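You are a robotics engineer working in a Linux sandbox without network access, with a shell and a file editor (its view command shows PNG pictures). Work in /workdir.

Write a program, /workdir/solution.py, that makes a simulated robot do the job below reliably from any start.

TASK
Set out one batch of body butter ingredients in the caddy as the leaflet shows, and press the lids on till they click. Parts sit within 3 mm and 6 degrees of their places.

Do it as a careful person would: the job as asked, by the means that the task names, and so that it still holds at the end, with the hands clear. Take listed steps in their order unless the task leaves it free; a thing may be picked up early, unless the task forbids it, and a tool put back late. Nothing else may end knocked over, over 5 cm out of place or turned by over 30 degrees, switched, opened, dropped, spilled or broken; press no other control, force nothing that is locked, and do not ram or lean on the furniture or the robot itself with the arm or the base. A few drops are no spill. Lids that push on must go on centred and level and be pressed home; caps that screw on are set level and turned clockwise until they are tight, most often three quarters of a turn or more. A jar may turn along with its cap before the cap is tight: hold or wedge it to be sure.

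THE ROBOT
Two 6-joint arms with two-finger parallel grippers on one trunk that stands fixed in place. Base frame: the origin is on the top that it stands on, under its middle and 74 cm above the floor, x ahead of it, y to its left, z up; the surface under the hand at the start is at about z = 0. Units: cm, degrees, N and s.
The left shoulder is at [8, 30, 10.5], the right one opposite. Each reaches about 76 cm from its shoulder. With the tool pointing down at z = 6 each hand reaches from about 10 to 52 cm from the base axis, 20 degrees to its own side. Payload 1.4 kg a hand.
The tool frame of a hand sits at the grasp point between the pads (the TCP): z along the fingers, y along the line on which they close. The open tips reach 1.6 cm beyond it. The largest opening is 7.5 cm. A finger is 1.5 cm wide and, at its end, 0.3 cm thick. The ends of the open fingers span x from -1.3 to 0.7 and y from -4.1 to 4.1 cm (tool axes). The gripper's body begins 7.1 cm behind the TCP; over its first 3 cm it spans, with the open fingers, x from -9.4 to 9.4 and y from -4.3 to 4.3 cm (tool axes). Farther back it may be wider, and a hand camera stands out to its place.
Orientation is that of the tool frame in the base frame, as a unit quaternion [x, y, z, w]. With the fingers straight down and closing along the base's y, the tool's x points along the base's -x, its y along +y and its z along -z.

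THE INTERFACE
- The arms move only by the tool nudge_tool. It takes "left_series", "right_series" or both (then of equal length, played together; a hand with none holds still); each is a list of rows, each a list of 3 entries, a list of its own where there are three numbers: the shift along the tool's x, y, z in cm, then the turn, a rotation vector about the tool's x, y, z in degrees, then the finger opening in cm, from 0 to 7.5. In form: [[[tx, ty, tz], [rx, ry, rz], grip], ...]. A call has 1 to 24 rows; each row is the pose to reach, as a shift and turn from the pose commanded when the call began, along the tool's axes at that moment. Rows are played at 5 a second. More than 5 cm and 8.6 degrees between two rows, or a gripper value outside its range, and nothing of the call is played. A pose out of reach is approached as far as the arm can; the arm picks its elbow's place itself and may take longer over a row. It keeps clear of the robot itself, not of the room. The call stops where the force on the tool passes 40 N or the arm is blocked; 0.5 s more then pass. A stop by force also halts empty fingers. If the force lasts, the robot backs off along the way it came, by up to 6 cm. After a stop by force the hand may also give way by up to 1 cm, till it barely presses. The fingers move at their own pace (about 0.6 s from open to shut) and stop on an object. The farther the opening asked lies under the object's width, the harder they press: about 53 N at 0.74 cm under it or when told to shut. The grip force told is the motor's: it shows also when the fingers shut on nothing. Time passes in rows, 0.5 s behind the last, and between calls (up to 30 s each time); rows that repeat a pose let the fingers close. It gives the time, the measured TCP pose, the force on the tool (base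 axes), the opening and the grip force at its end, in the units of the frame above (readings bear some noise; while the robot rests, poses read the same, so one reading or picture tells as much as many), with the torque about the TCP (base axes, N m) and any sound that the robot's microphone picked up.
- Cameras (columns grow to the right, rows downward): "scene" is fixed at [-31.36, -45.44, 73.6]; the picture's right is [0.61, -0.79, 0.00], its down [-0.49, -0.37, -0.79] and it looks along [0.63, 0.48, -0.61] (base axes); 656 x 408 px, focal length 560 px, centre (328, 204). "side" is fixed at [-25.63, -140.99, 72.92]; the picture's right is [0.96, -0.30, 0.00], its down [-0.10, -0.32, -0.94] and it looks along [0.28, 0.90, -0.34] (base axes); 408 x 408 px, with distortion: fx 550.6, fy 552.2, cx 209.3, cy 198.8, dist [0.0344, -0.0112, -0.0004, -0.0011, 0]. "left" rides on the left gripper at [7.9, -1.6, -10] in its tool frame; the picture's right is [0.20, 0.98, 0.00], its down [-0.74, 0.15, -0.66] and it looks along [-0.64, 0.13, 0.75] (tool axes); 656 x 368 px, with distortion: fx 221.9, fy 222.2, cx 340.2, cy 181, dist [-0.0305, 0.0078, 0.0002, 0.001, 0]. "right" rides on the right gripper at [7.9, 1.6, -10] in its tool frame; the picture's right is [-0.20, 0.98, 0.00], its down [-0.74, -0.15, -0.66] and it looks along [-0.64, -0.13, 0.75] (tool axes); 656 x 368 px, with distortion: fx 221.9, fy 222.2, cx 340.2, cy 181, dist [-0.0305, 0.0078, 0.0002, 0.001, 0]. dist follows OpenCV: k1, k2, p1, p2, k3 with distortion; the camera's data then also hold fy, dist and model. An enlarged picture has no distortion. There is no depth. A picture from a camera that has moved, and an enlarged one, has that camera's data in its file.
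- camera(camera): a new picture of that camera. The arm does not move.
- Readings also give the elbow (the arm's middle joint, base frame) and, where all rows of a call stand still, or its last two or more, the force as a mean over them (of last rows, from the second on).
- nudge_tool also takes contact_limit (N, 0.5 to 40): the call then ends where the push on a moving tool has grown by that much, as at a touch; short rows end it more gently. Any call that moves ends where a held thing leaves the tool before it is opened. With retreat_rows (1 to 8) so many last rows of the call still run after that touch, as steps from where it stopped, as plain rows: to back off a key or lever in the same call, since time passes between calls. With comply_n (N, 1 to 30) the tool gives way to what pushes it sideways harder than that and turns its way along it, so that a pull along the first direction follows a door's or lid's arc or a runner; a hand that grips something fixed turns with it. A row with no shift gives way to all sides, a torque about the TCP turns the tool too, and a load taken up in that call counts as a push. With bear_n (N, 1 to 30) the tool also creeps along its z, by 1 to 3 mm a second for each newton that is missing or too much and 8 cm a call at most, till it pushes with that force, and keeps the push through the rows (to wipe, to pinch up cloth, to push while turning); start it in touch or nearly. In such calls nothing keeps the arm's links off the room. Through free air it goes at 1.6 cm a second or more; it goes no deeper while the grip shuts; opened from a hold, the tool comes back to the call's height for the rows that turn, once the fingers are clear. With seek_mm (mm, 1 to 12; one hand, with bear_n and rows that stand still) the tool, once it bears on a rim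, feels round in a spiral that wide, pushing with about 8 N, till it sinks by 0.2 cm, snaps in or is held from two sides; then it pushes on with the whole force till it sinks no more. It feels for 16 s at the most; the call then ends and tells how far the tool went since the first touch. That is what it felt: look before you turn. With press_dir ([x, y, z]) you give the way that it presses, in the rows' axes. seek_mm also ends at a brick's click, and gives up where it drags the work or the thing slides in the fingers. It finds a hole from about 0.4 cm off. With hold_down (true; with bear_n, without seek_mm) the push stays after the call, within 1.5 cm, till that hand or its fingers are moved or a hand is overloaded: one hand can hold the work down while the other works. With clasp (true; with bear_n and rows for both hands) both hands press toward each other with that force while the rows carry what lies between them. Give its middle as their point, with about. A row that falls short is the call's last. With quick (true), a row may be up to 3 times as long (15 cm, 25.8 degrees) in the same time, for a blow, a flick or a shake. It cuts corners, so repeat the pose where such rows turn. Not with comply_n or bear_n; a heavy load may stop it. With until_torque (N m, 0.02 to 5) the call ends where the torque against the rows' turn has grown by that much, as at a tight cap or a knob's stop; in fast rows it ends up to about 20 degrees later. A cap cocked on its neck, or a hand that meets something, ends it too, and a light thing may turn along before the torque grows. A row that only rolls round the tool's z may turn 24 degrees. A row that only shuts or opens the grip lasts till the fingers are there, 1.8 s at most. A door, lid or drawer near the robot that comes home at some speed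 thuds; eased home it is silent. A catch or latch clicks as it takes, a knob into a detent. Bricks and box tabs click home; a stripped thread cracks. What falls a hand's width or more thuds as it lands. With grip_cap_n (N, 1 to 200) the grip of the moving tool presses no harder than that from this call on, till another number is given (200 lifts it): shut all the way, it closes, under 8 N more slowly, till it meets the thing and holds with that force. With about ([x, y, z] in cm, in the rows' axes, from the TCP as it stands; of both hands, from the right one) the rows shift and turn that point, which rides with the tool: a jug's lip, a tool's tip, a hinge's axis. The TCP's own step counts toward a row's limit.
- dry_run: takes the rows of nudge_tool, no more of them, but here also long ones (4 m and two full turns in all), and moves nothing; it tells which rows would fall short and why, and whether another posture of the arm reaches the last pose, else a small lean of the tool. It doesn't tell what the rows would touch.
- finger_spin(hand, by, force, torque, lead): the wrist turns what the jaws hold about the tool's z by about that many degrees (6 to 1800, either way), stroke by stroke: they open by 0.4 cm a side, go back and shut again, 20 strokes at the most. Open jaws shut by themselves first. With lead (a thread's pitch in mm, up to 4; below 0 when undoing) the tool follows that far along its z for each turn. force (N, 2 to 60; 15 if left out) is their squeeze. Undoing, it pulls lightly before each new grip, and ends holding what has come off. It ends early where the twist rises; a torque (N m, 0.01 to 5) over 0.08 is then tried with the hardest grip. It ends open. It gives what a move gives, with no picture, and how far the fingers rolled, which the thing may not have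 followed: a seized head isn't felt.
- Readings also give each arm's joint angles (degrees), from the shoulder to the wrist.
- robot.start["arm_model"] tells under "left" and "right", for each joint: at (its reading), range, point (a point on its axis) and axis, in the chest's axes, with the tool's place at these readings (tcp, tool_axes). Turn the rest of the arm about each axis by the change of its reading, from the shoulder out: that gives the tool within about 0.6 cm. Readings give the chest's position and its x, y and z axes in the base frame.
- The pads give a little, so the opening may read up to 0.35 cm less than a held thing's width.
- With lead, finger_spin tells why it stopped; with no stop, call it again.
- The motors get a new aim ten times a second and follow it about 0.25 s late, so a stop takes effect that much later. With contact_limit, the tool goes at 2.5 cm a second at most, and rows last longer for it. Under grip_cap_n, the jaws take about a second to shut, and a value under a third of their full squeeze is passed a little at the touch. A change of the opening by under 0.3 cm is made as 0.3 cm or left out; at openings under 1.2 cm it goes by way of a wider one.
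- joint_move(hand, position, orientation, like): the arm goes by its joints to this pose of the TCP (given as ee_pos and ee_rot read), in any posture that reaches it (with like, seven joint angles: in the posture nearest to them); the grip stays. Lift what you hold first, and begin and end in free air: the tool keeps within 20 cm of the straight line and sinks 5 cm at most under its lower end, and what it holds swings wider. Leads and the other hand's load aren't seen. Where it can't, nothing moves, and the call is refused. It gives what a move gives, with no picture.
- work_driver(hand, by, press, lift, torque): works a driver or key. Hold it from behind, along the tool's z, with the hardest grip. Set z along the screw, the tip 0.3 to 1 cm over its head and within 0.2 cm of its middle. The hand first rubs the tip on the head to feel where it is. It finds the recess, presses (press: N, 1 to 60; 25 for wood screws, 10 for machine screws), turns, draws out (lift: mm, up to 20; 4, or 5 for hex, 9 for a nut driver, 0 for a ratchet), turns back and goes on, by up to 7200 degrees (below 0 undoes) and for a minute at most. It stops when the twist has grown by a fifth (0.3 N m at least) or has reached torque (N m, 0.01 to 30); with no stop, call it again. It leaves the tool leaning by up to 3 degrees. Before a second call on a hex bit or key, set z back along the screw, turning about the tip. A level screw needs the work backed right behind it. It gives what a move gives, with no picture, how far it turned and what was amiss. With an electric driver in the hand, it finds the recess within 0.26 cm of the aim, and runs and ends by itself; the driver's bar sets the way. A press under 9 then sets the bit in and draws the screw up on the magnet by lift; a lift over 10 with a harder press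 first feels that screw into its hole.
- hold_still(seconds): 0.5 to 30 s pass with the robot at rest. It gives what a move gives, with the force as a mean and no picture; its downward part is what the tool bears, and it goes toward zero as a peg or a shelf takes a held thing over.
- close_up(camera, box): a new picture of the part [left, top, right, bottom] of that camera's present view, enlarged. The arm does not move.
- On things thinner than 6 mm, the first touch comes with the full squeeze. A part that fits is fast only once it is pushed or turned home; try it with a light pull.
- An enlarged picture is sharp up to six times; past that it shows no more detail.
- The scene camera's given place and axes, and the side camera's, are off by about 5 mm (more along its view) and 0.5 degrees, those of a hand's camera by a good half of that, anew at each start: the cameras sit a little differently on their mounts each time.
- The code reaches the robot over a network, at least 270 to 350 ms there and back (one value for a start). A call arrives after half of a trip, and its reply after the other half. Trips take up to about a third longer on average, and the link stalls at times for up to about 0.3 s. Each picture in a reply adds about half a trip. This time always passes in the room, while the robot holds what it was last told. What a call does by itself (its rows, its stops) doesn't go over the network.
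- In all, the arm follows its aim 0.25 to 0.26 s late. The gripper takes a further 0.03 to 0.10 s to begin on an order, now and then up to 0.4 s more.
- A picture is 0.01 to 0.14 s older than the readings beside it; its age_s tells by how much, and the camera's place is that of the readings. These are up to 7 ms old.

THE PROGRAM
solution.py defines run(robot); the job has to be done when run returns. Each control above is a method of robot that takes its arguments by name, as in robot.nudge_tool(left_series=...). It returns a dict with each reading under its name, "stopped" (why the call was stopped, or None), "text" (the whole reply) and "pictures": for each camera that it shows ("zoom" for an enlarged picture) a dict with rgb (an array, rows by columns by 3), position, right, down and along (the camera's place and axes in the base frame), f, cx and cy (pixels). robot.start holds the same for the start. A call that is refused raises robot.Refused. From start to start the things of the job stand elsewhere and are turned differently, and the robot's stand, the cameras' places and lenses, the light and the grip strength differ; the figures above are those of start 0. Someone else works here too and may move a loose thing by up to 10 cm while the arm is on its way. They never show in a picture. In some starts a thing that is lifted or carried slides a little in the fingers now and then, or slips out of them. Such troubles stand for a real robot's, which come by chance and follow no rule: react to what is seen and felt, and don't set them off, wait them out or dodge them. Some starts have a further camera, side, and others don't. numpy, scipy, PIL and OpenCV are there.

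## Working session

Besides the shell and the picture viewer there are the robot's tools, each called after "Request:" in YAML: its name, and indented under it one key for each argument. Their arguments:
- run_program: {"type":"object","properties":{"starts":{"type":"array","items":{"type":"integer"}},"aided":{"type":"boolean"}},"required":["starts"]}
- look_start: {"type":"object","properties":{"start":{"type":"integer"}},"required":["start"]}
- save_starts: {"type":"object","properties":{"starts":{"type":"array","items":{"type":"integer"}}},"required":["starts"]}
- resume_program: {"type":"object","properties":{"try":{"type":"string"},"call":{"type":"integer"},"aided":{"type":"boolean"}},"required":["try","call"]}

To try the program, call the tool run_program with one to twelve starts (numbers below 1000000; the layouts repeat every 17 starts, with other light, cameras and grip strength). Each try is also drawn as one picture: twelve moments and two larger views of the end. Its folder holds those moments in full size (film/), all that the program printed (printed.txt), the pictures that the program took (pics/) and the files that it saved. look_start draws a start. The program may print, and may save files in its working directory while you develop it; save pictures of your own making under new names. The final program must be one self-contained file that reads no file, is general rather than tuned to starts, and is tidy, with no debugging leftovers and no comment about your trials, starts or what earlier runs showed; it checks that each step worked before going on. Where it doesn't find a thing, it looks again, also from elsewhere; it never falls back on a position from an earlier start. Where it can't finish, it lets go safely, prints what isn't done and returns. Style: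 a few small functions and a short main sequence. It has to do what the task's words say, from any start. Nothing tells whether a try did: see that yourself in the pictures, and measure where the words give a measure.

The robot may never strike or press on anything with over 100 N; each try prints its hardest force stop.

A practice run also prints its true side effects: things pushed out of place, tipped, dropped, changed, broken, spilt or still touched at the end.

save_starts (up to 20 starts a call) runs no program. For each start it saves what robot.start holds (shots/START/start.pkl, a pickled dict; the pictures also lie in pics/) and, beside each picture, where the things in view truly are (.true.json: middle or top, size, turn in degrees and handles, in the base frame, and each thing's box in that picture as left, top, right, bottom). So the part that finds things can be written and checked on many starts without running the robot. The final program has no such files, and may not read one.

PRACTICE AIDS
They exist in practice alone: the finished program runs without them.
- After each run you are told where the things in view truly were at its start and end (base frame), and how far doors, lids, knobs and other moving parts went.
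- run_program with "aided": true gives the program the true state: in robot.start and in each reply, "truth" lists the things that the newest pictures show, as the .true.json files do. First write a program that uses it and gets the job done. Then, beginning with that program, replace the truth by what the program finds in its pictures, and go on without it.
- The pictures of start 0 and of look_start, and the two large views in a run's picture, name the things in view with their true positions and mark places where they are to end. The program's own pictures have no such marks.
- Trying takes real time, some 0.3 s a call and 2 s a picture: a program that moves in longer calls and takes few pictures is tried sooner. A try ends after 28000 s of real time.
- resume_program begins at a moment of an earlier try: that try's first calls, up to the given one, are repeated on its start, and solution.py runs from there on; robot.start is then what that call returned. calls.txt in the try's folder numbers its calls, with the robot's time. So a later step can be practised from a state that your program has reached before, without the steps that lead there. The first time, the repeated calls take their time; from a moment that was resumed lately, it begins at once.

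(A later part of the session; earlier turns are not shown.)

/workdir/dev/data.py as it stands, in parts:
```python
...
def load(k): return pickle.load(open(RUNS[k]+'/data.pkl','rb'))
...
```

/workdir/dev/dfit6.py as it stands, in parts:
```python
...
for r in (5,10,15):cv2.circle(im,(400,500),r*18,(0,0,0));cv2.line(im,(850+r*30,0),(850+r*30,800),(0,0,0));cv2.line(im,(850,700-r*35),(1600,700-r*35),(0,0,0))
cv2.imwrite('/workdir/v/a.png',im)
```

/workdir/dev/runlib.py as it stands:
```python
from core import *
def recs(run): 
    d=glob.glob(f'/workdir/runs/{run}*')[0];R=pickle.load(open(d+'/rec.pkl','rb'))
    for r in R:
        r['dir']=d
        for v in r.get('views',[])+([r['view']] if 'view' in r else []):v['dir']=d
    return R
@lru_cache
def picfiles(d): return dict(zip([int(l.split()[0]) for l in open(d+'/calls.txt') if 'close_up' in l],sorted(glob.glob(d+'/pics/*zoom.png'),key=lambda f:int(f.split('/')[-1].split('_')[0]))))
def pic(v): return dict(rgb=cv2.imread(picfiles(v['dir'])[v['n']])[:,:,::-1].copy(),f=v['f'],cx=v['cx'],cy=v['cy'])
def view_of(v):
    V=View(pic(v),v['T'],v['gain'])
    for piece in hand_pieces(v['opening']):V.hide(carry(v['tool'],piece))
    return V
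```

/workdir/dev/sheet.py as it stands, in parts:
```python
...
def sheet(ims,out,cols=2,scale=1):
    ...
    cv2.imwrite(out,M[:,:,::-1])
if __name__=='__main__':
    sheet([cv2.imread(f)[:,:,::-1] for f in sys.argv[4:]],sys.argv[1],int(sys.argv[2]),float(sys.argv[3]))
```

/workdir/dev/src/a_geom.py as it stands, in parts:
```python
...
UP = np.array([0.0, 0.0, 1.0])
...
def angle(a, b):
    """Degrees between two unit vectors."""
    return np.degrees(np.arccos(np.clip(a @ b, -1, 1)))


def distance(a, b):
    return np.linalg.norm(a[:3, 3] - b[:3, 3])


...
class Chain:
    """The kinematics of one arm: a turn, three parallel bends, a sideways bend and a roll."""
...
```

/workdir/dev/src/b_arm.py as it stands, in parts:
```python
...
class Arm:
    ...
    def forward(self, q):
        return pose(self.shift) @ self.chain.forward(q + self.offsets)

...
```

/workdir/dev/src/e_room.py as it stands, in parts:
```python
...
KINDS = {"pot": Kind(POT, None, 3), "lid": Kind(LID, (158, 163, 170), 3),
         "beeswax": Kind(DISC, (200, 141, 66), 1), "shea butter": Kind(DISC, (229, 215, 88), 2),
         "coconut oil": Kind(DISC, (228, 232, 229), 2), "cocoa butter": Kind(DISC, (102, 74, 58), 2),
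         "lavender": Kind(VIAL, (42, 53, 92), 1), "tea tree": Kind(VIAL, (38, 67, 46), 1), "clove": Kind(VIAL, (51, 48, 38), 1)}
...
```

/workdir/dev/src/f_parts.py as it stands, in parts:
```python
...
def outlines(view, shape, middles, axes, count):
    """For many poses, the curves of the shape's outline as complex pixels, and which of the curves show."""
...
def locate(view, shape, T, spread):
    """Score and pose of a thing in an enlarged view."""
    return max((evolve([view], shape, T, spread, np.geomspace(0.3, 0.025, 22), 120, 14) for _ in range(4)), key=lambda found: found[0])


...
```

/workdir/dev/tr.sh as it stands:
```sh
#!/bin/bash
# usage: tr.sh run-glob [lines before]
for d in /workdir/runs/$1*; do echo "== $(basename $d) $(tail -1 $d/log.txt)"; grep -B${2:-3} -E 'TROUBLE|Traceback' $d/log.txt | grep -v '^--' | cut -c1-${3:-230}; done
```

```bash
cd /workdir/dev; cat sheet.py; cat > t8.py <<'E'
from runlib import *
import sys
def dr(V,shape,T,im,col):
    uv,sh=outlines(V,shape,T[None,:3,3],T[None,:3,2],24)
    for c,s in zip(uv[0],sh[0]):
        if s:
            for p in c: cv2.circle(im,(int(round(p.real)),int(round(p.imag))),1,col,-1)
    return im
if __name__=='__main__':
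    ims=[]
    for run in sys.argv[3:]:
        for r in recs(run):
            if r['what']==sys.argv[1] and sys.argv[2] in r['kind']:
                V=view_of(r['view']);im=np.clip(np.nan_to_num(V.rgb),0,255).astype(np.uint8).copy()
                raw=im.copy()
                dr(V,KINDS[r['kind']].shape,r['T'],im,(255,0,0))
                cv2.putText(im,f"{run[-3:]} {r['view']['n']} {r['score']:.2f} {angle(r['T'][:3,2],UP):.0f}",(5,25),0,.8,(255,255,255),2)
                ims.append(im)
    h=300;ims=[cv2.resize(i,(390,h),interpolation=cv2.INTER_AREA) for i in ims][:16]
    while len(ims)%4: ims.append(ims[0]*0)
    cv2.imwrite('/workdir/v/a.png',np.vstack([np.hstack(ims[k:k+4]) for k in range(0,len(ims),4)])[:,:,::-1])
E
python t8.py see_seated shea 018_start170 018_start171 018_start174 018_start185; grep -h "see_seated \(shea\|coco\|bees\)" /workdir/runs/018*/log.txt | cut -c1-170
```

```text
import sys,cv2,numpy as np
def sheet(ims,out,cols=2,scale=1):
    ims=[cv2.resize(i,None,fx=scale,fy=scale,interpolation=cv2.INTER_AREA) if scale!=1 else i for i in ims]
    h=max(i.shape[0] for i in ims);w=max(i.shape[1] for i in ims)
    rows=(len(ims)+cols-1)//cols
    M=np.zeros((rows*h,cols*w,3),np.uint8)
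    for k,i in enumerate(ims):
        if i.ndim==2:i=np.dstack([i]*3)
        M[k//cols*h:k//cols*h+i.shape[0],k%cols*w:k%cols*w+i.shape[1]]=i
    cv2.imwrite(out,M[:,:,::-1])
if __name__=='__main__':
    sheet([cv2.imread(f)[:,:,::-1] for f in sys.argv[4:]],sys.argv[1],int(sys.argv[2]),float(sys.argv[3]))
[199 377s]    sight/see_seated beeswax 0.70 [39.19 27.39  3.3 ] moved [ 0.05  0.26 -0.06] 1deg err [-0.01 -0.01 -0.1 ] tilt 0/0
[229 424s]    sight/see_seated shea butter 0.71 [39.32 19.05  3.31] moved [ 0.04  0.08 -0.07] 1deg err [ 0.02  0.05 -0.09] tilt 1/0
[261 472s]    sight/see_seated shea butter 0.47 [39.49 18.85  5.39] moved [ 0.21 -0.02  0.53] 20deg err [ 0.29 -0.25  0.49] tilt 20/0
[313 579s]    sight/see_seated shea butter 0.60 [39.42 18.94  4.2 ] moved [ 0.32  0.05 -0.69] 4deg err [ 0.22 -0.16 -0.7 ] tilt 4/0
[362 681s]    sight/see_seated shea butter 0.59 [39.51 18.95  4.2 ] moved [ 0.32  0.06 -0.69] 4deg err [ 0.31 -0.15 -0.7 ] tilt 4/0
[374 698s]    sight/see_seated shea butter 0.66 [39.43 18.86  4.29] moved [ 0.27  0.06 -0.68] 4deg err [ 0.23 -0.24 -0.61] tilt 4/0
[424 800s]    sight/see_seated shea butter 0.63 [39.53 18.88  4.22] moved [ 0.32  0.06 -0.72] 4deg err [ 0.33 -0.22 -0.68] tilt 4/0
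[436 817s]    sight/see_seated shea butter 0.65 [39.38 18.95  4.24] moved [ 0.25  0.07 -0.65] 5deg err [ 0.18 -0.15 -0.66] tilt 5/0
[485 920s]    sight/see_seated shea butter 0.62 [39.1  18.98  4.98] moved [-0.13  0.11  0.06] 2deg err [-0.1  -0.12  0.08] tilt 2/0
[522 976s]    sight/see_seated coconut oil 0.70 [39.38 10.79  3.35] moved [ 0.14  0.12 -0.05] 1deg err [ 0.08 -0.01 -0.05] tilt 0/0
[568 1047s]    sight/see_seated coconut oil 0.61 [39.17 10.86  5.05] moved [-0.08  0.22  0.1 ] 3deg err [-0.03 -0.04  0.15] tilt 3/0
[155 278s]    sight/see_seated beeswax 0.71 [39.18  7.    3.41] moved [-0.01 -0.08 -0.04] 1deg err [ 0.08 -0.1   0.01] tilt 1/0
[185 325s]    sight/see_seated shea butter 0.73 [39.22 -1.01  3.48] moved [-0.   -0.06 -0.02] 1deg err [ 0.12 -0.01  0.08] tilt 1/0
[221 378s]    sight/see_seated shea butter 0.52 [39.25 -0.83  5.13] moved [0.01 0.14 0.1 ] 5deg err [ 0.05 -0.03  0.23] tilt 4/0
[266 447s]    sight/see_seated coconut oil 0.66 [39.12 -9.3   3.76] moved [-0.27  0.17  0.07] 1deg err [ 0.02 -0.1   0.36] tilt 1/0
[300 511s]    sight/see_seated coconut oil 0.53 [39.29 -9.19  4.95] moved [-0.07 -0.08  0.05] 1deg err [0.09 0.11 0.05] tilt 1/0
[300 604s]    sight/see_seated beeswax 0.70 [39.53 37.31  3.41] moved [0.   0.04 0.01] 1deg err [0.33 0.01 0.01] tilt 1/0
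[337 660s]    sight/see_seated shea butter 0.72 [39.4  29.33  3.42] moved [ 0.01  0.23 -0.02] 1deg err [0.2  0.13 0.02] tilt 1/0
[369 708s]    sight/see_seated shea butter 0.56 [39.35 28.99  5.01] moved [-0.06 -0.17  0.09] 2deg err [0.15 0.09 0.11] tilt 3/0
[406 763s]    sight/see_seated coconut oil 0.72 [39.17 20.84  3.5 ] moved [-0.1   0.    0.03] 1deg err [ 0.07 -0.06  0.1 ] tilt 1/0
[435 811s]    sight/see_seated coconut oil 0.59 [38.89 20.75  5.27] moved [-0.36 -0.03  0.21] 2deg err [-0.11 -0.15  0.37] tilt 2/0
[188 316s]    sight/see_seated beeswax 0.68 [39.23 17.42  3.3 ] moved [ 0.05  0.28 -0.03] 1deg err [ 0.03  0.02 -0.1 ] tilt 1/0
[224 366s]    sight/see_seated shea butter 0.69 [39.28  8.88  3.33] moved [-0.02 -0.07 -0.04] 1deg err [ 0.08 -0.02 -0.07] tilt 1/0
[261 423s]    sight/see_seated shea butter 0.53 [39.19  9.03  4.95] moved [-0.17  0.1   0.11] 3deg err [0.09 0.03 0.05] tilt 4/0
[299 480s]    sight/see_seated coconut oil 0.66 [39.31  0.49  3.32] moved [ 0.01 -0.14 -0.04] 1deg err [ 0.01 -0.21 -0.08] tilt 1/0
[394 672s]    sight/see_seated coconut oil 0.55 [39.12  0.74  4.77] moved [-0.23  0.08 -0.03] 1deg err [ 0.02 -0.16 -0.13] tilt 1/0
```

View /workdir/v/a.png

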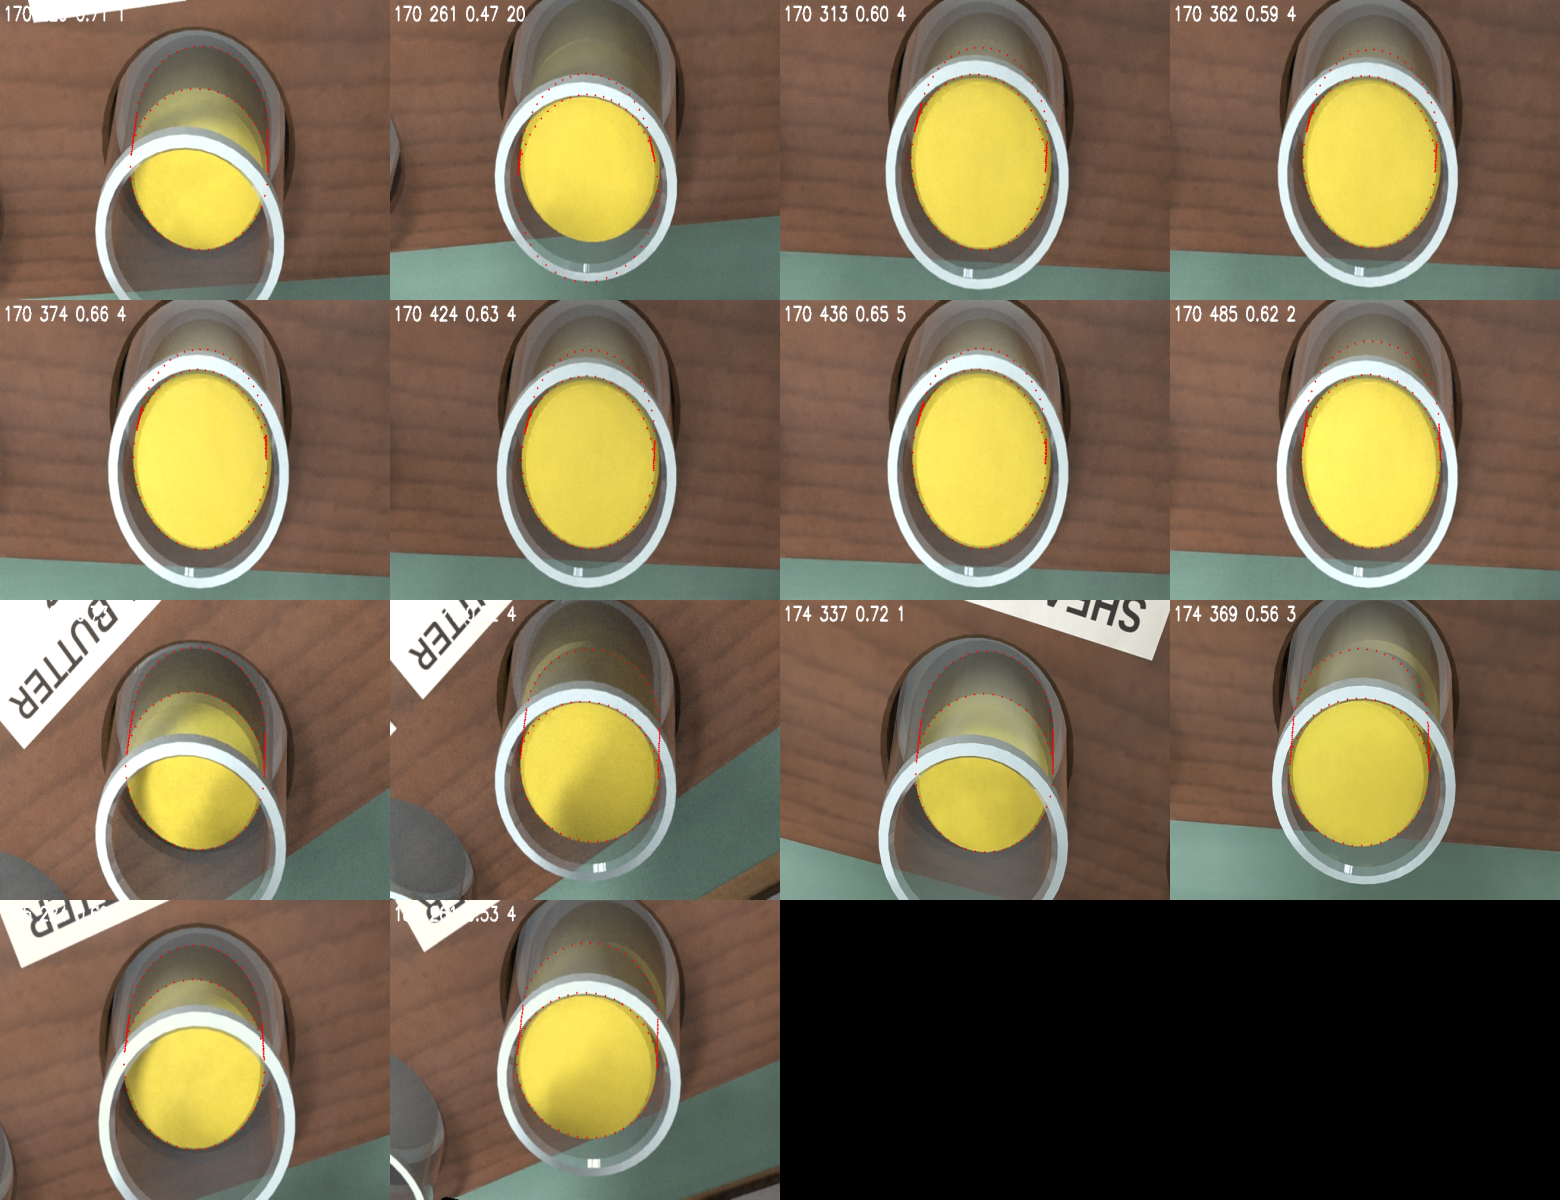

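```bash
cd /workdir/dev; cat > t9.py <<'E'
from runlib import *
import sys
for run in sys.argv[1:]:
    for r in recs(run):
        if r['what']=='see_seated' and r['spread'][3]>0.05:
            V=view_of(r['view']);sh=KINDS[r['kind']].shape;out=[]
            for sp in [(0.3,0.3,0.08,0.12,0.12),(0.2,0.2,0.08,0.08,0.08)]:
                s,T=locate(V,sh,r['T0'],sp);out.append(f"{s:.2f} d {distance(T,r['T0']):.2f} a {angle(T[:3,2],r['T0'][:3,2]):4.1f}")
            print(run[-3:],r['view']['n'],f"{r['kind']:12s} old {r['score']:.2f} d {distance(r['T'],r['T0']):.2f} a {angle(r['T'][:3,2],r['T0'][:3,2]):4.1f} |",' | '.join(out))
E
python t9.py 018_start170 018_start171 018_start174 018_start185
```

```text
170 66 pot          old 0.56 d 0.08 a  0.4 | 0.56 d 0.08 a  0.4 | 0.56 d 0.08 a  0.4
170 101 pot          old 0.55 d 0.14 a  0.2 | 0.55 d 0.12 a  0.2 | 0.55 d 0.12 a  0.2
170 169 pot          old 0.59 d 0.14 a  0.7 | 0.59 d 0.13 a  0.8 | 0.59 d 0.13 a  0.7
170 199 beeswax      old 0.70 d 0.27 a  0.6 | 0.70 d 0.27 a  0.7 | 0.70 d 0.27 a  0.6
170 229 shea butter  old 0.71 d 0.11 a  1.0 | 0.71 d 0.11 a  1.0 | 0.71 d 0.11 a  1.0
170 261 shea butter  old 0.47 d 0.57 a 20.3 | 0.52 d 0.22 a  1.3 | 0.50 d 0.12 a  3.5
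170 313 shea butter  old 0.60 d 0.76 a  4.1 | 0.61 d 0.19 a  1.9 | 0.51 d 0.21 a 13.5
170 362 shea butter  old 0.59 d 0.77 a  4.5 | 0.59 d 0.14 a  1.7 | 0.61 d 0.17 a  2.7
170 374 shea butter  old 0.66 d 0.74 a  4.4 | 0.66 d 0.16 a 21.5 | 0.64 d 0.13 a  0.4
170 424 shea butter  old 0.63 d 0.79 a  4.5 | 0.51 d 0.20 a 12.7 | 0.63 d 0.16 a  1.4
170 436 shea butter  old 0.65 d 0.69 a  5.1 | 0.65 d 0.14 a  0.1 | 0.63 d 0.14 a  1.2
170 485 shea butter  old 0.62 d 0.19 a  1.7 | 0.56 d 0.33 a 12.5 | 0.62 d 0.17 a  1.5
170 522 coconut oil  old 0.70 d 0.19 a  0.7 | 0.70 d 0.18 a  0.6 | 0.70 d 0.19 a  0.6
170 568 coconut oil  old 0.61 d 0.26 a  2.6 | 0.50 d 0.31 a 15.4 | 0.62 d 0.22 a  2.8
170 597 lid          old 0.77 d 0.20 a  0.5 | 0.77 d 0.20 a  0.7 | 0.77 d 0.20 a  0.7
170 609 lid          old 0.77 d 0.09 a  0.3 | 0.75 d 0.08 a  0.5 | 0.75 d 0.08 a  0.5
170 640 lid          old 0.66 d 0.13 a  0.9 | 0.66 d 0.14 a  0.9 | 0.66 d 0.14 a  0.9
170 653 lid          old 0.85 d 0.15 a  0.4 | 0.85 d 0.15 a  0.4 | 0.85 d 0.15 a  0.4
170 683 lid          old 0.70 d 0.09 a  0.2 | 0.70 d 0.09 a  0.2 | 0.70 d 0.09 a  0.2
170 697 lid          old 0.85 d 0.20 a  0.3 | 0.85 d 0.19 a  0.3 | 0.84 d 0.19 a  0.3
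170 725 lavender     old 0.45 d 0.28 a  6.5 | 0.44 d 0.19 a  6.1 | 0.44 d 0.18 a  6.0
170 761 tea tree     old 0.46 d 0.30 a  5.3 | 0.45 d 0.18 a  4.6 | 0.45 d 0.19 a  4.7
171 68 pot          old 0.58 d 0.18 a  0.5 | 0.58 d 0.17 a  0.6 | 0.58 d 0.16 a  0.6
171 96 pot          old 0.60 d 0.26 a  0.2 | 0.60 d 0.24 a  0.3 | 0.60 d 0.25 a  0.2
171 125 pot          old 0.76 d 0.15 a  0.1 | 0.76 d 0.16 a  0.1 | 0.76 d 0.15 a  0.1
171 155 beeswax      old 0.71 d 0.09 a  0.6 | 0.71 d 0.09 a  0.6 | 0.71 d 0.09 a  0.6
171 185 shea butter  old 0.73 d 0.06 a  0.7 | 0.73 d 0.06 a  0.7 | 0.73 d 0.06 a  0.7
171 221 shea butter  old 0.52 d 0.17 a  4.6 | 0.52 d 0.13 a  4.4 | 0.52 d 0.16 a  4.6
171 266 coconut oil  old 0.66 d 0.32 a  0.8 | 0.66 d 0.30 a  0.8 | 0.66 d 0.31 a  0.8
171 300 coconut oil  old 0.53 d 0.12 a  0.8 | 0.53 d 0.09 a  0.8 | 0.53 d 0.11 a  0.8
171 341 lid          old 0.81 d 0.17 a  0.4 | 0.81 d 0.16 a  0.4 | 0.81 d 0.16 a  0.4
171 354 lid          old 0.74 d 0.68 a 17.1 | 0.73 d 0.67 a 17.0 | 0.62 d 0.65 a 16.5
171 392 lid          old 0.86 d 0.16 a  0.6 | 0.86 d 0.16 a  0.6 | 0.86 d 0.16 a  0.6
171 407 lid          old 0.83 d 0.09 a  0.6 | 0.83 d 0.09 a  0.6 | 0.81 d 0.09 a  1.2
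171 438 lid          old 0.74 d 0.19 a  0.3 | 0.74 d 0.18 a  0.4 | 0.74 d 0.18 a  0.3
171 452 lid          old 0.84 d 0.06 a  0.5 | 0.84 d 0.06 a  0.6 | 0.84 d 0.06 a  0.6
171 486 lavender     old 0.39 d 0.43 a  9.8 | 0.38 d 0.31 a  8.6 | 0.37 d 0.17 a  0.9
171 515 tea tree     old 0.38 d 0.21 a  6.2 | 0.38 d 0.20 a  6.3 | 0.38 d 0.20 a  6.3
171 552 lavender     old 0.41 d 0.30 a  6.4 | 0.40 d 0.30 a  6.4 | 0.40 d 0.29 a  6.5
174 65 pot          old 0.67 d 0.16 a  1.1 | 0.66 d 0.16 a  1.1 | 0.66 d 0.15 a  1.1
174 136 pot          old 0.61 d 0.16 a  0.9 | 0.61 d 0.16 a  0.9 | 0.61 d 0.16 a  0.9
174 168 pot          old 0.60 d 0.17 a  0.8 | 0.60 d 0.17 a  0.8 | 0.60 d 0.16 a  0.9
174 300 beeswax      old 0.70 d 0.04 a  1.0 | 0.70 d 0.05 a  1.1 | 0.71 d 0.05 a  1.0
174 337 shea butter  old 0.72 d 0.23 a  1.5 | 0.73 d 0.22 a  1.4 | 0.73 d 0.22 a  1.4
174 369 shea butter  old 0.56 d 0.20 a  2.4 | 0.56 d 0.20 a  2.4 | 0.55 d 0.19 a  2.4
174 406 coconut oil  old 0.72 d 0.10 a  1.2 | 0.72 d 0.09 a  1.2 | 0.71 d 0.08 a  1.3
174 435 coconut oil  old 0.59 d 0.42 a  2.0 | 0.58 d 0.40 a  2.0 | 0.58 d 0.39 a  2.1
174 481 lid          old 0.73 d 0.15 a  0.8 | 0.73 d 0.16 a  0.7 | 0.73 d 0.15 a  0.7
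174 496 lid          old 0.86 d 0.13 a  0.5 | 0.86 d 0.13 a  0.5 | 0.86 d 0.13 a  0.5
174 523 lid          old 0.81 d 0.14 a  0.7 | 0.81 d 0.14 a  0.7 | 0.81 d 0.14 a  0.7
174 536 lid          old 0.88 d 0.12 a  0.7 | 0.88 d 0.12 a  0.7 | 0.88 d 0.12 a  0.7
174 647 lid          old 0.56 d 0.23 a  1.0 | 0.55 d 0.20 a  1.1 | 0.55 d 0.19 a  1.2
174 660 lid          old 0.87 d 0.21 a  0.6 | 0.87 d 0.21 a  0.6 | 0.87 d 0.21 a  0.6
174 799 tea tree     old 0.43 d 0.21 a  0.7 | 0.43 d 0.21 a  0.6 | 0.43 d 0.20 a  0.7
174 908 lavender     old 0.62 d 0.44 a  1.8 | 0.59 d 0.30 a  1.9 | 0.59 d 0.30 a  1.9
185 80 pot          old 0.65 d 0.08 a  0.5 | 0.65 d 0.07 a  0.4 | 0.63 d 0.07 a  0.6
185 118 pot          old 0.59 d 0.17 a  0.8 | 0.59 d 0.16 a  0.9 | 0.59 d 0.16 a  0.9
185 150 pot          old 0.55 d 0.08 a  0.3 | 0.55 d 0.08 a  0.3 | 0.55 d 0.08 a  0.3
185 188 beeswax      old 0.68 d 0.28 a  0.9 | 0.68 d 0.29 a  1.0 | 0.68 d 0.29 a  1.0
185 224 shea butter  old 0.69 d 0.09 a  1.3 | 0.69 d 0.08 a  1.3 | 0.69 d 0.08 a  1.3
185 261 shea butter  old 0.53 d 0.23 a  3.2 | 0.52 d 0.18 a  2.9 | 0.52 d 0.19 a  3.0
185 299 coconut oil  old 0.66 d 0.14 a  0.9 | 0.66 d 0.14 a  0.8 | 0.66 d 0.14 a  0.8
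185 394 coconut oil  old 0.55 d 0.24 a  0.8 | 0.55 d 0.25 a  0.7 | 0.55 d 0.24 a  0.8
185 434 lid          old 0.81 d 0.18 a  0.4 | 0.81 d 0.16 a  0.3 | 0.80 d 0.14 a  0.3
185 450 lid          old 0.84 d 0.06 a  0.8 | 0.84 d 0.06 a  0.8 | 0.84 d 0.06 a  0.8
185 503 lid          old 0.71 d 0.15 a  0.5 | 0.71 d 0.15 a  0.5 | 0.71 d 0.15 a  0.5
185 517 lid          old 0.84 d 0.09 a  0.4 | 0.81 d 0.08 a  0.7 | 0.81 d 0.07 a  0.8
185 548 lid          old 0.68 d 0.08 a  0.6 | 0.68 d 0.08 a  0.6 | 0.68 d 0.07 a  0.7
185 561 lid          old 0.86 d 0.07 a  0.3 | 0.86 d 0.07 a  0.3 | 0.86 d 0.07 a  0.3
185 598 lavender     old 0.49 d 0.27 a  6.4 | 0.49 d 0.24 a  6.3 | 0.48 d 0.24 a  6.3
185 626 tea tree     old 0.44 d 0.24 a  0.4 | 0.44 d 0.25 a  0.5 | 0.44 d 0.25 a  0.4
```

```bash
cd /workdir/dev; ./tr.sh 018_start174 7 300; ./tr.sh 018_start185 7 300
```

```text
== 018_start174 [909 1682s] END real 1329s cpu 115s
[63 132s]   let_go done [39.04 28.93  9.77] open 5.55 
[64 132s]    caddy share 0.99 seen 0.79 [35.77 28.93  3.6 ] yaw -90.4 tilt 0.8
[65 132s]    sight/see_seated pot 0.67 [39.28 28.93  4.27] moved [-0.1   0.03  0.12] 1deg err [ 0.08 -0.07  0.17] tilt 0/0
[65 132s] PLAN pot [44.79  8.39  2.91] left lean 20 cost 1.1 -> [-8.2  3.6  0.6]
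[67 136s]    sight/pick pot 0.64 [44.54  8.36  3.3 ] moved [-0.24 -0.03  0.39] 1deg err [ 0.04 -0.24  0.4 ] tilt 1/0
[69 141s]   lower done [44.22  8.59  7.65] open 6.15 0.06073544111130597
[70 141s]    sight/pick pot 0.10 [44.41  7.35  4.13] moved [-0.13 -1.    0.83] 10deg err [3.31 2.85 1.23] tilt 10/0
[70 141s] TROUBLE the pot is not where it was
[163 326s]   align done [39.18 20.69  7.74] open 4.53 
[164 328s]   insert done [39.09 20.85  5.98] open 4.53 
[166 331s]   let_go done [39.18 20.92  9.89] open 5.61 
[167 331s]    caddy share 0.96 seen 0.79 [35.79 29.    3.56] yaw -90.2 tilt 0.5
[168 331s]    sight/see_seated pot 0.60 [39.29 20.87  4.28] moved [-0.07  0.09  0.12] 1deg err [ 0.09 -0.03  0.18] tilt 1/0
[168 331s] PLAN beeswax [44.2  63.33  1.34] left lean 30 cost 3.7 -> [-8.2  3.6 -0.1]
[170 336s]    sight/pick beeswax 0.77 [44.49 63.28  1.76] moved [ 0.28 -0.05  0.42] 0deg err [0.69 0.18 0.46] tilt 21/23
[170 336s] TROUBLE there is no room for the hand
[207 411s] survey caddy [35.72 28.97] cocoa butter 0.69 [36.9 49.2  1.8] 3; cocoa butter 0.61 [44.5 56.6  1.8] 2; coconut oil 0.60 [28.9 49.5  1.8] 0; shea butter 0.59 [30.9 56.   1.8] 2; clove 0.59 [21.8 37.7  4.5] 0; coconut oil 0.55 [10.7 51.   0.9] 4; shea butter 0.50 [44.5 49.1  1.8] 1; lid 0.4
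[207 411s] PLAN beeswax [44.1  63.18  1.4 ] left lean 40 cost 3.3 -> ('spot', array([22.8 , 56.  ,  2.38]), array([0.28, 0.28, 0.92]))
[208 427s] TROUBLE the arm was stopped on its way
[531 964s]   ! nudge_tool {'bear_n': 30} stopped:  ['heard: snap'] [-2.3, 0.0, 26.9] [39.18, 21.46, 7.82] 0.0
[534 969s]   let_go done [39.41 20.82 11.9 ] open 6.18 
[534 969s]   press done left lean 5 1
[535 969s]    caddy share 0.97 seen 0.47 [35.72 28.97  3.62] yaw -90.2 tilt 0.5
[536 969s]    sight/see_seated lid 0.88 [39.18 20.74  5.98] moved [-0.05 -0.1   0.06] 1deg err [-0.02  0.04  0.18] tilt 1/0
[536 969s] PLAN lid [45.35 -4.8   1.47] left lean 40 cost 1.9 -> [0.  3.6 2.3]
[538 973s]    sight/pick lid 0.71 [45.5  -4.96  2.19] moved [ 0.15 -0.16  0.72] 2deg err [-0.1  -0.26  0.69] tilt 17/19
[539 975s] TROUBLE the arm was stopped on its way
[576 1052s] survey caddy [35.79 29.07] cocoa butter 0.68 [44.7 56.7  1.8] 3; cocoa butter 0.64 [37.  49.2  1.8] 1; clove 0.57 [21.8 37.7  4.5] 0; lid 0.38 [45.5 -4.9  1.5] 14; tea tree 0.36 [12.8 15.7  1.6] 91; lavender 0.30 [13.2 20.5  1.5] 89
[576 1052s] PLAN lid [45.54 -4.88  1.47] left lean 30 cost 3.1 -> [0.  3.6 2.3]
[578 1066s]    sight/pick lid 0.73 [45.56 -5.07  2.23] moved [ 0.02 -0.19  0.76] 5deg err [-0.04 -0.37  0.73] tilt 17/19
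[578 1066s] TROUBLE there is no room for the hand
== 018_start185 [627 1050s] END real 894s cpu 56s
[299 480s] PLAN coconut oil [16.   29.85  1.59] left lean -65 cost 6.2 -> ('spot', array([22.4 , 30.  ,  2.54]), array([-0.  , -0.5 ,  0.87]))
[301 488s]    sight/pick coconut oil 0.84 [15.61 29.98  1.76] moved [-0.39  0.13  0.17] 1deg err [-0.29 -0.02  0.26] tilt 30/31
[303 496s]   lower done [16.07 29.24  5.68] open 5.18 0.34018376236749187
[304 496s]    sight/pick coconut oil 0.87 [15.63 29.87  1.81] moved [ 0.02 -0.11  0.05] 0deg err [-0.27 -0.13  0.31] tilt 30/31
[308 502s]    settle 4 calls [-0.    0.05  0.07]
[309 504s]   ! nudge_tool {'contact_limit': 10} stopped:  ["left hand out of reach, approached as far as the arm can: row 5 (row 5: the arm would meet the robot's body; short by 0.3 cm and 0.0 degrees)"] [-0.1, 0.1, 0.4] [15.62, 29.49, 3.28] 5.18
[309 504s]   lower done [16.12 29.6   4.25] open 5.18 0.8194663857668639
[309 504s] TROUBLE the fingers do not get round the coconut oil
```

```bash
cd /workdir/dev; grep -h "see_seated \(lav\|tea\)" /workdir/runs/018*/log.txt | cut -c1-170; cat > t7.py <<'E'
from runlib import *
import sys
st=pickle.load(open(sorted(glob.glob('/workdir/shots/*/start.pkl'))[0],'rb'))
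R=recs(sys.argv[1]);ns=[int(a) for a in sys.argv[2:]]
for i,r in enumerate(R):
    if r['what']=='play' and r['n'] in ns:
        ch=Chain(st,r['side'])
        print(r['n'],len(r['joints']),r['who'],'\n q0',np.degrees(r['q0']),ch.forward(r['q0'])[:3,3],'\n aim',np.degrees(r['joints'][-1]),ch.forward(r['joints'][-1])[:3,3],'\n end',np.degrees(r['q']),ch.forward(r['q'])[:3,3],r['force'],r['stopped'],np.degrees(r['lag0']))
E
python t7.py 018_start174 206 207 208 209 537 539 540; sed -n '/\[660 /,$p' /workdir/runs/018_start174/log.txt | cut -c1-220 | head -120
```

```text
[725 1307s]    sight/see_seated lavender 0.45 [31.25 28.41  5.96] moved [-0.08  0.02  0.27] 7deg err [-0.05 -0.09  0.26] tilt 6/0
[761 1361s]    sight/see_seated tea tree 0.46 [31.43  9.49  6.  ] moved [0.03 0.13 0.27] 5deg err [-0.07 -0.11  0.3 ] tilt 5/0
[486 810s]    sight/see_seated lavender 0.39 [31.37  8.42  6.18] moved [-0.12  0.07  0.41] 10deg err [ 0.07 -0.18  0.48] tilt 10/0
[515 860s]    sight/see_seated tea tree 0.38 [ 31.62 -10.28   5.79] moved [0.16 0.12 0.05] 6deg err [0.22 0.12 0.09] tilt 6/0
[552 920s]    sight/see_seated lavender 0.41 [31.77  8.27  5.75] moved [ 0.28 -0.1  -0.  ] 6deg err [ 0.27 -0.33  0.05] tilt 6/0
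[799 1496s]    sight/see_seated tea tree 0.43 [31.35 19.52  5.9 ] moved [-0.21 -0.02  0.04] 1deg err [0.05 0.02 0.2 ] tilt 1/0
[598 1003s]    sight/see_seated lavender 0.49 [31.42 18.29  5.89] moved [-0.05 -0.1   0.24] 6deg err [ 0.02 -0.11  0.19] tilt 6/0
207 18 ['set_out', 'survey_again', 'pictures_all_round', 'follow', '<genexpr>'] 
 q0 [-16.52 -14.77 107.92  82.06  98.16  74.66] [ 25.56 -37.7   16.2 ] 
 aim [-45. -30. 120.  78.  90.   0.] [ 15.89 -39.87  14.95] 
 end [-44.93 -30.49 120.22  77.54  90.19   0.2 ] [ 15.99 -39.89  14.96] [0.5, 0.3, 0.2] None [-0.21  0.45 -0.48  0.32  0.3  -0.3 ]
208 11 ['pick', 'go_to_look', 'travel', 'follow', '<genexpr>'] 
 q0 [ 45.34 -29.68 119.98  77.38  89.65  -0.48] [16.08 40.13 14.89] 
 aim [41.01 41.24 49.86 73.71 94.93 32.66] [41.91 60.01 11.57] 
 end [40.69 43.19 45.92 75.83 94.26 32.58] [42.5  59.92 11.83] [-0.7, -0.7, 0.3] None [ 0.21 -0.45  0.48 -0.32  0.3   0.3 ]
209 12 ['clear_hands', 'park', 'travel', 'follow', '<genexpr>'] 
 q0 [40.69 43.19 45.92 75.83 94.26 32.58] [42.5  59.92 11.83] 
 aim [ 45. -30. 120.  78.  90.  -0.] [15.89 39.91 14.94] 
 end [ 44.29 -30.53 120.16  77.94  90.53   1.21] [15.92 39.78 14.98] [0.2, 0.8, 0.9] None [-0.21  0.45 -0.48 -0.32  0.3   0.3 ]
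537 9 ['pick', 'go_to_look', 'travel', 'follow', '<genexpr>'] 
 q0 [-15.77  26.28  74.06  79.39  91.87  -3.93] [39.52 21.43 11.64] 
 aim [-42.75  40.75  51.86  66.65  93.18 -19.78] [43.31 -1.19 11.53] 
 end [-43.14  40.31  52.37  66.07  93.14 -19.13] [43.09 -1.52 11.67] [-1.1, 1.2, -0.6] None [-0.15  0.45 -0.48  0.32  0.3   0.03]
539 3 ['pick', 'approach', 'travel', 'follow', '<genexpr>'] 
 q0 [-43.14  40.31  52.37  66.07  93.14 -19.13] [43.09 -1.52 11.67] 
 aim [-42.73  47.26  41.83  65.95  92.25 -19.43] [45.74 -3.81 11.33] 
 end [-42.73  48.58  38.23  67.93  92.19 -19.4 ] [45.91 -4.   11.88] [0.6, -0.2, 1.0] None [-0.21  0.45 -0.48 -0.32  0.3  -0.3 ]
540 21 ['clear_hands', 'park', 'travel', 'follow', '<genexpr>'] 
 q0 [-42.73  48.58  38.23  67.93  92.19 -19.4 ] [45.91 -4.   11.88] 
 aim [ 45. -30. 120.  78.  90.  -0.] [15.89 39.91 14.94] 
 end [ 45.39 -29.73 119.74  77.9   90.92  -0.05] [15.73 40.27 15.  ] [0.1, 0.1, 0.1] None [ 0.21  0.45 -0.48 -0.32 -0.3  -0.3 ]
[660 1224s]    sight/see_seated lid 0.87 [39.22 28.86  5.88] moved [-0.18 -0.12 -0.02] 1deg err [ 0.02 -0.14  0.08] tilt 0/0
[660 1224s] PLAN tea tree [12.81 15.7   1.51] right lean -90 cost 7.3 -> ('spot', array([22.8,  8. ,  2.4]), array([ 0.71, -0.71,  0.  ]))
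[663 1235s]    sight/pick tea tree 0.59 [12.4  15.73  1.6 ] moved [-0.41  0.03  0.09] 0deg err [-0.3   0.23  0.1 ] tilt 90/90
[665 1241s]   lower done [11.92 15.12  5.09] open 4.5 0.19355310759682154
[666 1241s]    sight/pick tea tree 0.62 [12.28 15.76  1.54] moved [-0.11  0.03 -0.06] 1deg err [-0.42  0.26  0.04] tilt 90/90
[671 1251s]    settle 5 calls [ 0.04 -0.09 -0.24]
[672 1253s]   lower done [12.07 15.55  2.77] open 4.5 0.3605929205654372
[675 1256s]    sight/see_load tea tree 0.48 [12.12 15.09  5.29] moved [-0.1   0.01  0.07] 0deg err [-0.48  0.29  0.19] tilt 90/90
[675 1256s]   pick done [12.03 14.92  6.27] open 2.82 
[678 1268s]   lower done [22.8   8.36  5.67] open 2.82 0.6863824125203637
[679 1271s]   lower done [22.77  7.96  3.54] open 2.82 0.3501896425106074
[681 1274s]   let_go done [22.58  7.69  7.  ] open 3.9 
[681 1274s] PLAN tea tree [22.8  8.   2.4] right lean 60 cost 3.0 -> [ 9.5 -4.2  2.2]
[684 1282s]    sight/pick tea tree 0.66 [22.15  7.63  2.59] moved [-0.65 -0.37  0.19] 1deg err [-0.25  0.23  0.09] tilt 89/90
[686 1288s]   lower done [22.48  6.73  6.33] open 4.5 0.44715000702869906
[687 1288s]    sight/pick tea tree 0.54 [22.02  7.73  2.85] moved [-0.13  0.1   0.26] 1deg err [-0.38  0.33  0.35] tilt 88/90
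[692 1298s]    settle 5 calls [-0.04  0.12 -0.11]
[693 1300s]   lower done [22.46  7.    3.7 ] open 4.5 0.18243240705848401
[696 1303s]    sight/see_load tea tree 0.42 [21.66  7.38  6.98] moved [ 0.05 -0.02  0.02] 1deg err [-0.34  0.38  0.38] tilt 87/90
[696 1303s]   pick done [22.17  6.8   7.54] open 2.79 
[698 1309s]    caddy share 0.74 seen 0.60 [35.73 28.8   3.74] yaw -91.0 tilt 0.5
[699 1309s]    sight/see_load tea tree 0.43 [28.3  13.37 14.2 ] moved [ 0.17  0.18 -0.03] 3deg err [-0.2   0.37  0.2 ] tilt 2/4
[701 1316s]   lower done [30.71 18.87  8.78] open 2.79 0.23267228616677402
[702 1316s]    caddy share 0.95 seen 0.48 [35.2  29.06  3.95] yaw -90.8 tilt 0.6
[703 1316s]    sight/see_load tea tree 0.44 [31.17 19.49  7.91] moved [ 0.08  0.   -0.  ] 0deg err [-0.23  0.49  0.21] tilt 0/7
[708 1326s]    settle 5 calls [-0.07 -0.1  -0.45]
[709 1326s]    caddy share 0.99 seen 0.40 [35.14 29.1   3.96] yaw -90.7 tilt 0.6
[710 1326s]    sight/see_load tea tree 0.41 [30.8  19.48  7.45] moved [ 0.04 -0.01  0.04] 6deg err [-0.3   0.48  0.25] tilt 6/7
[715 1336s]    settle 5 calls [0.1  0.09 0.05]
[716 1336s]    caddy share 0.88 seen 0.34 [35.32 29.08  3.95] yaw -90.7 tilt 0.8
[717 1336s]    sight/see_load tea tree 0.44 [30.93 19.69  7.89] moved [ 0.04 -0.03 -0.03] 7deg err [-0.07  0.29  0.19] tilt 7/1
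[722 1346s]    settle 5 calls [ 0.13 -0.18 -0.17]
[723 1346s]    caddy share 0.99 seen 0.41 [35.19 29.07  4.01] yaw -90.8 tilt 0.7
[724 1346s]    sight/see_load tea tree 0.43 [31.15 19.39  7.71] moved [ 0.03 -0.03  0.03] 7deg err [-0.35  0.39  0.21] tilt 7/7
[729 1356s]    settle 5 calls [-0.01 -0.1   0.03]
[731 1363s]   lower done [32.15  7.46  6.92] open 2.79 0.24087633148991194
[732 1365s]   lower done [32.4   7.58  5.42] open 2.79 0.45544093902829935
[734 1368s]   let_go done [32.58  7.73  9.38] open 3.9 
[771 1444s] survey caddy [35.77 29.  ] cocoa butter 0.61 [36.9 49.1  1.8] 1; clove 0.54 [21.9 37.7  4.5] 0; cocoa butter 0.52 [44.5 56.6  1.8] 1; tea tree 0.51 [33.1  7.9  4.5] 1; lavender 0.33 [13.2 20.4  1.6] 88
[771 1444s] PLAN tea tree [33.11  7.88  4.53] left lean 20 cost 0.9 -> [ 9.5 -4.2  2.2]
[773 1457s]    sight/pick tea tree 0.55 [33.02  7.87  4.94] moved [-0.09 -0.01  0.41] 2deg err [-0.08 -0.03  0.44] tilt 2/0
[775 1461s]   lower done [32.6   8.16 10.27] open 4.47 0.36635551797858856
[776 1461s]    sight/pick tea tree 0.48 [33.06  7.77  4.79] moved [ 0.04 -0.1  -0.14] 1deg err [-0.04 -0.13  0.29] tilt 1/0
[778 1465s]    settle 2 calls [ 0.01 -0.06 -0.04]
[779 1468s]   lower done [32.66  7.93  5.78] open 4.47 0.22976426144550835
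[782 1471s]    sight/see_load tea tree 0.59 [33.14  7.84  8.64] moved [ 0.08 -0.01 -0.  ] 1deg err [ 0.04 -0.06  0.24] tilt 0/1
[782 1471s]   pick done [32.75  8.13  9.57] open 2.79 
[784 1474s]    caddy share 1.00 seen 0.76 [35.81 29.07  3.57] yaw -90.2 tilt 0.5
[785 1474s]    sight/see_load tea tree 0.57 [28.69 20.09 14.73] moved [-0.02  0.05  0.02] 1deg err [0.19 0.19 0.03] tilt 1/1
[787 1480s]   lower done [30.98 19.46  8.83] open 2.79 0.2742210343080245
[788 1480s]    caddy share 1.00 seen 0.72 [35.77 28.92  3.57] yaw -90.3 tilt 0.5
[789 1480s]    sight/see_load tea tree 0.54 [31.39 19.4   7.91] moved [-0.02  0.03  0.  ] 1deg err [0.09 0.   0.11] tilt 1/1
[794 1490s]    settle 5 calls [-0.    0.06 -0.06]
[794 1490s]   align done [31.09 19.59  8.5 ] open 2.79 
[795 1493s]   insert done [31.06 19.53  6.71] open 2.79 
[797 1496s]   let_go done [31.27 19.47 10.88] open 3.9 
[798 1496s]    caddy share 0.94 seen 0.83 [35.8  29.    3.59] yaw -90.3 tilt 0.4
[799 1496s]    sight/see_seated tea tree 0.43 [31.35 19.52  5.9 ] moved [-0.21 -0.02  0.04] 1deg err [0.05 0.02 0.2 ] tilt 1/0
[799 1496s] PLAN lavender [13.17 20.38  1.59] left lean -90 cost 5.2 -> ('spot', array([27.8 ,  8.  ,  2.54]), array([-0.71,  0.71,  0.04]))
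[801 1502s]    sight/pick lavender 0.59 [13.14 20.56  1.48] moved [-0.03  0.19 -0.11] 3deg err [ 0.04  0.26 -0.02] tilt 90/90
[803 1507s]   lower done [12.63 20.23  4.91] open 4.5 0.3859193221933779
[804 1507s]    sight/pick lavender 0.63 [13.07 20.49  1.59] moved [-0.07 -0.07  0.11] 1deg err [-0.03  0.19  0.09] tilt 90/90
[807 1513s]    settle 3 calls [0.09 0.01 0.04]
[808 1515s]   lower done [12.76 20.37  2.51] open 4.5 0.11213243316260763
[811 1519s]    sight/see_load lavender 0.51 [13.08 20.26  5.72] moved [-0.03  0.02  0.  ] 0deg err [-0.02  0.16  0.12] tilt 90/91
[811 1519s]   pick done [12.72 20.24  6.63] open 2.79 
[813 1527s]   lower done [27.8   8.03  5.37] open 2.79 0.3935736487073449
[814 1529s]   lower done [27.53  8.17  3.78] open 2.79 0.5181399606659534
[816 1532s]   let_go done [27.13  7.8   7.09] open 3.9 
[816 1532s] PLAN lavender [27.8   8.    2.54] left lean -40 cost 3.0 -> [-9.5 -4.2  2.2]
[818 1535s]    sight/pick lavender 0.57 [28.1   8.05  2.89] moved [0.3  0.05 0.35] 3deg err [-0.   -0.05  0.39] tilt 90/90
[820 1541s]   lower done [27.14  8.61  6.15] open 4.5 0.22245932251438302
[821 1541s]    sight/pick clove 0.50 [27.92  8.14  2.9 ] moved [-0.18  0.09  0.  ] 0deg 
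[823 1544s]    settle 2 calls [-0.05 -0.04 -0.09]
[824 1546s]   lower done [27.24  8.7   3.53] open 4.5 0.13410440953900615
[827 1550s]    sight/see_load lavender 0.47 [27.11  8.49  6.91] moved [-0.51  0.5  -0.11] 3deg err [-0.79  0.49  0.31] tilt 89/90
[827 1550s]   pick done [26.93  8.61  7.48] open 2.79 
[830 1559s]    caddy share 1.00 seen 0.70 [35.82 28.83  3.58] yaw -90.3 tilt 0.7
[831 1559s]    sight/see_load lavender 0.51 [28.73 42.69 14.46] moved [-0.    0.01 -0.04] 2deg err [ 0.43 -0.21  1.16] tilt 0/4
[833 1566s]   lower done [31.18 38.76  8.26] open 2.79 0.11675141235183324
[834 1566s]    caddy share 1.00 seen 0.68 [35.83 28.88  3.63] yaw -90.3 tilt 0.8
[835 1566s]    sight/see_load lavender 0.51 [31.49 38.26  7.98] moved [ 0.01 -0.02 -0.03] 2deg err [ 0.29 -0.14  1.08] tilt 1/3
[840 1576s]    settle 5 calls [ 0.13 -0.01  0.21]
[841 1576s]    caddy share 1.00 seen 0.69 [35.77 28.76  3.53] yaw -90.8 tilt 0.7
[842 1576s]    sight/see_load clove 0.47 [31.88 38.48  7.47] moved [-0.    0.07 -0.43] 6deg err [10.28  0.98  2.97] tilt 5/0
[847 1586s]    settle 5 calls [ 0.02 -0.11  0.04]
[848 1586s]    caddy share 1.00 seen 0.67 [35.79 28.9   3.64] yaw -90.4 tilt 0.8
[849 1586s]    sight/see_load clove 0.51 [31.78 38.2   7.61] moved [ 0.02  0.   -0.01] 0deg err [10.18  0.7   3.11] tilt 0/0
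[854 1595s]    settle 5 calls [-0.04  0.12  0.08]
[854 1595s]   align done [31.36 39.04  8.46] open 2.79 
[855 1598s]   insert done [31.41 38.82  7.03] open 2.79 
[858 1601s]    caddy share 1.00 seen 0.71 [35.75 28.75  3.59] yaw -90.5 tilt 0.7
[859 1601s]    sight/see_load tea tree 0.52 [28.84 43.85 14.52] moved [0.01 0.01 0.01] 0deg err [-2.46 24.35  8.82] tilt 9/0
[861 1607s]   lower done [31.35 38.61  8.6 ] open 2.79 0.19346621268163972
[862 1607s]    caddy share 1.00 seen 0.66 [35.81 28.86  3.62] yaw -90.4 tilt 0.8
[863 1607s]    sight/see_load clove 0.48 [31.65 38.09  7.84] moved [ 0.01 -0.01 -0.09] 0deg err [10.05  0.59  3.34] tilt 0/0
[868 1617s]    settle 5 calls [0.07 0.1  0.14]
[869 1617s]    caddy share 1.00 seen 0.69 [35.75 28.89  3.63] yaw -90.5 tilt 0.8
[870 1617s]    sight/see_load clove 0.49 [31.8  38.51  7.85] moved [0.   0.01 0.05] 0deg err [10.2   1.01  3.35] tilt 1/0
[875 1627s]    settle 5 calls [ 0.08 -0.08  0.06]
[875 1627s]   align done [31.48 38.86  8.44] open 2.79 
[876 1630s]   insert done [31.35 38.87  7.02] open 2.79 
[879 1633s]    caddy share 1.00 seen 0.69 [35.8  28.73  3.57] yaw -90.5 tilt 0.7
[880 1633s]    sight/see_load tea tree 0.52 [28.69 43.33 14.18] moved [0.04 0.01 0.04] 0deg err [-2.61 23.83  8.48] tilt 9/0
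[882 1639s]   lower done [31.46 39.04  8.71] open 2.79 0.28171573493059826
[883 1639s]    caddy share 1.00 seen 0.68 [35.82 28.86  3.64] yaw -90.4 tilt 0.8
[884 1639s]    sight/see_load clove 0.50 [31.8  38.54  8.09] moved [0.04 0.02 0.05] 0deg err [10.2   1.04  3.59] tilt 0/0
[889 1649s]    settle 5 calls [ 0.16 -0.   -0.11]
[889 1649s]   align done [31.57 38.89  8.21] open 2.79 
[890 1651s]   insert done [31.33 38.94  7.03] open 2.79 
[893 1655s]    caddy share 1.00 seen 0.71 [35.77 28.69  3.59] yaw -90.6 tilt 0.7
[894 1655s]    sight/see_load tea tree 0.50 [29.08 43.38 14.26] moved [ 0.04  0.03 -0.05] 0deg err [-2.22 23.88  8.56] tilt 9/0
[896 1661s]   lower done [31.21 38.92  8.78] open 2.79 0.25222417849548184
[897 1661s]    caddy share 1.00 seen 0.70 [35.79 28.88  3.59] yaw -90.5 tilt 0.8
[898 1661s]    sight/see_load clove 0.49 [31.5  38.45  7.81] moved [-0.01  0.05 -0.29] 2deg err [9.9  0.95 3.31] tilt 2/0
[903 1671s]    settle 5 calls [-0.18 -0.01  0.04]
[903 1671s]   align done [31.27 38.91  8.64] open 2.79 
[904 1673s]   insert done [31.54 38.93  7.03] open 2.79 
[906 1676s]   let_go done [31.77 39.01 10.69] open 3.9 
[907 1676s]    caddy share 0.97 seen 0.84 [35.74 28.7   3.62] yaw -90.8 tilt 0.7
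```

```bash
cd /workdir/dev; cat > t8.py <<'E'
from runlib import *
import sys
def dr(V,shape,T,im,col):
    uv,sh=outlines(V,shape,T[None,:3,3],T[None,:3,2],24)
    for c,s in zip(uv[0],sh[0]):
        if s:
            for p in c: cv2.circle(im,(int(round(p.real)),int(round(p.imag))),1,col,-1)
    return im
def show(items,cols=4,w=390,h=300,out='/workdir/v/a.png'):
    ims=[]
    for r,T,shape,txt in items:
        V=view_of(r['view']);im=np.clip(pic(r['view'])['rgb']*r['view']['gain'],0,255).astype(np.uint8).copy()
        if T is not None: dr(V,shape,T,im,(255,0,0))
        s=min(w/im.shape[1],h/im.shape[0]);im=cv2.resize(im,None,fx=s,fy=s,interpolation=cv2.INTER_AREA)
        cv2.putText(im,txt,(5,18),0,.55,(255,255,0),2);ims.append(im)
    sheet(ims,out,cols)
if __name__=='__main__':
    items=[]
    for a in sys.argv[1:]:
        run,ns=a.split(':');ns=[int(n) for n in ns.split(',')]
        for r in recs('*_start'+run):
            if 'kind' in r and r['view']['n'] in ns: items.append((r,r['T'],KINDS[r['kind']].shape,f"{run} {r['view']['n']} {r['score']:.2f} {angle(r['T'][:3,2],UP):.0f}"))
    show(items,3,520,400)
E
python t8.py 170:725 171:486 185:598,626 174:703,710,835,842,849
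```

```text
(no output)
```

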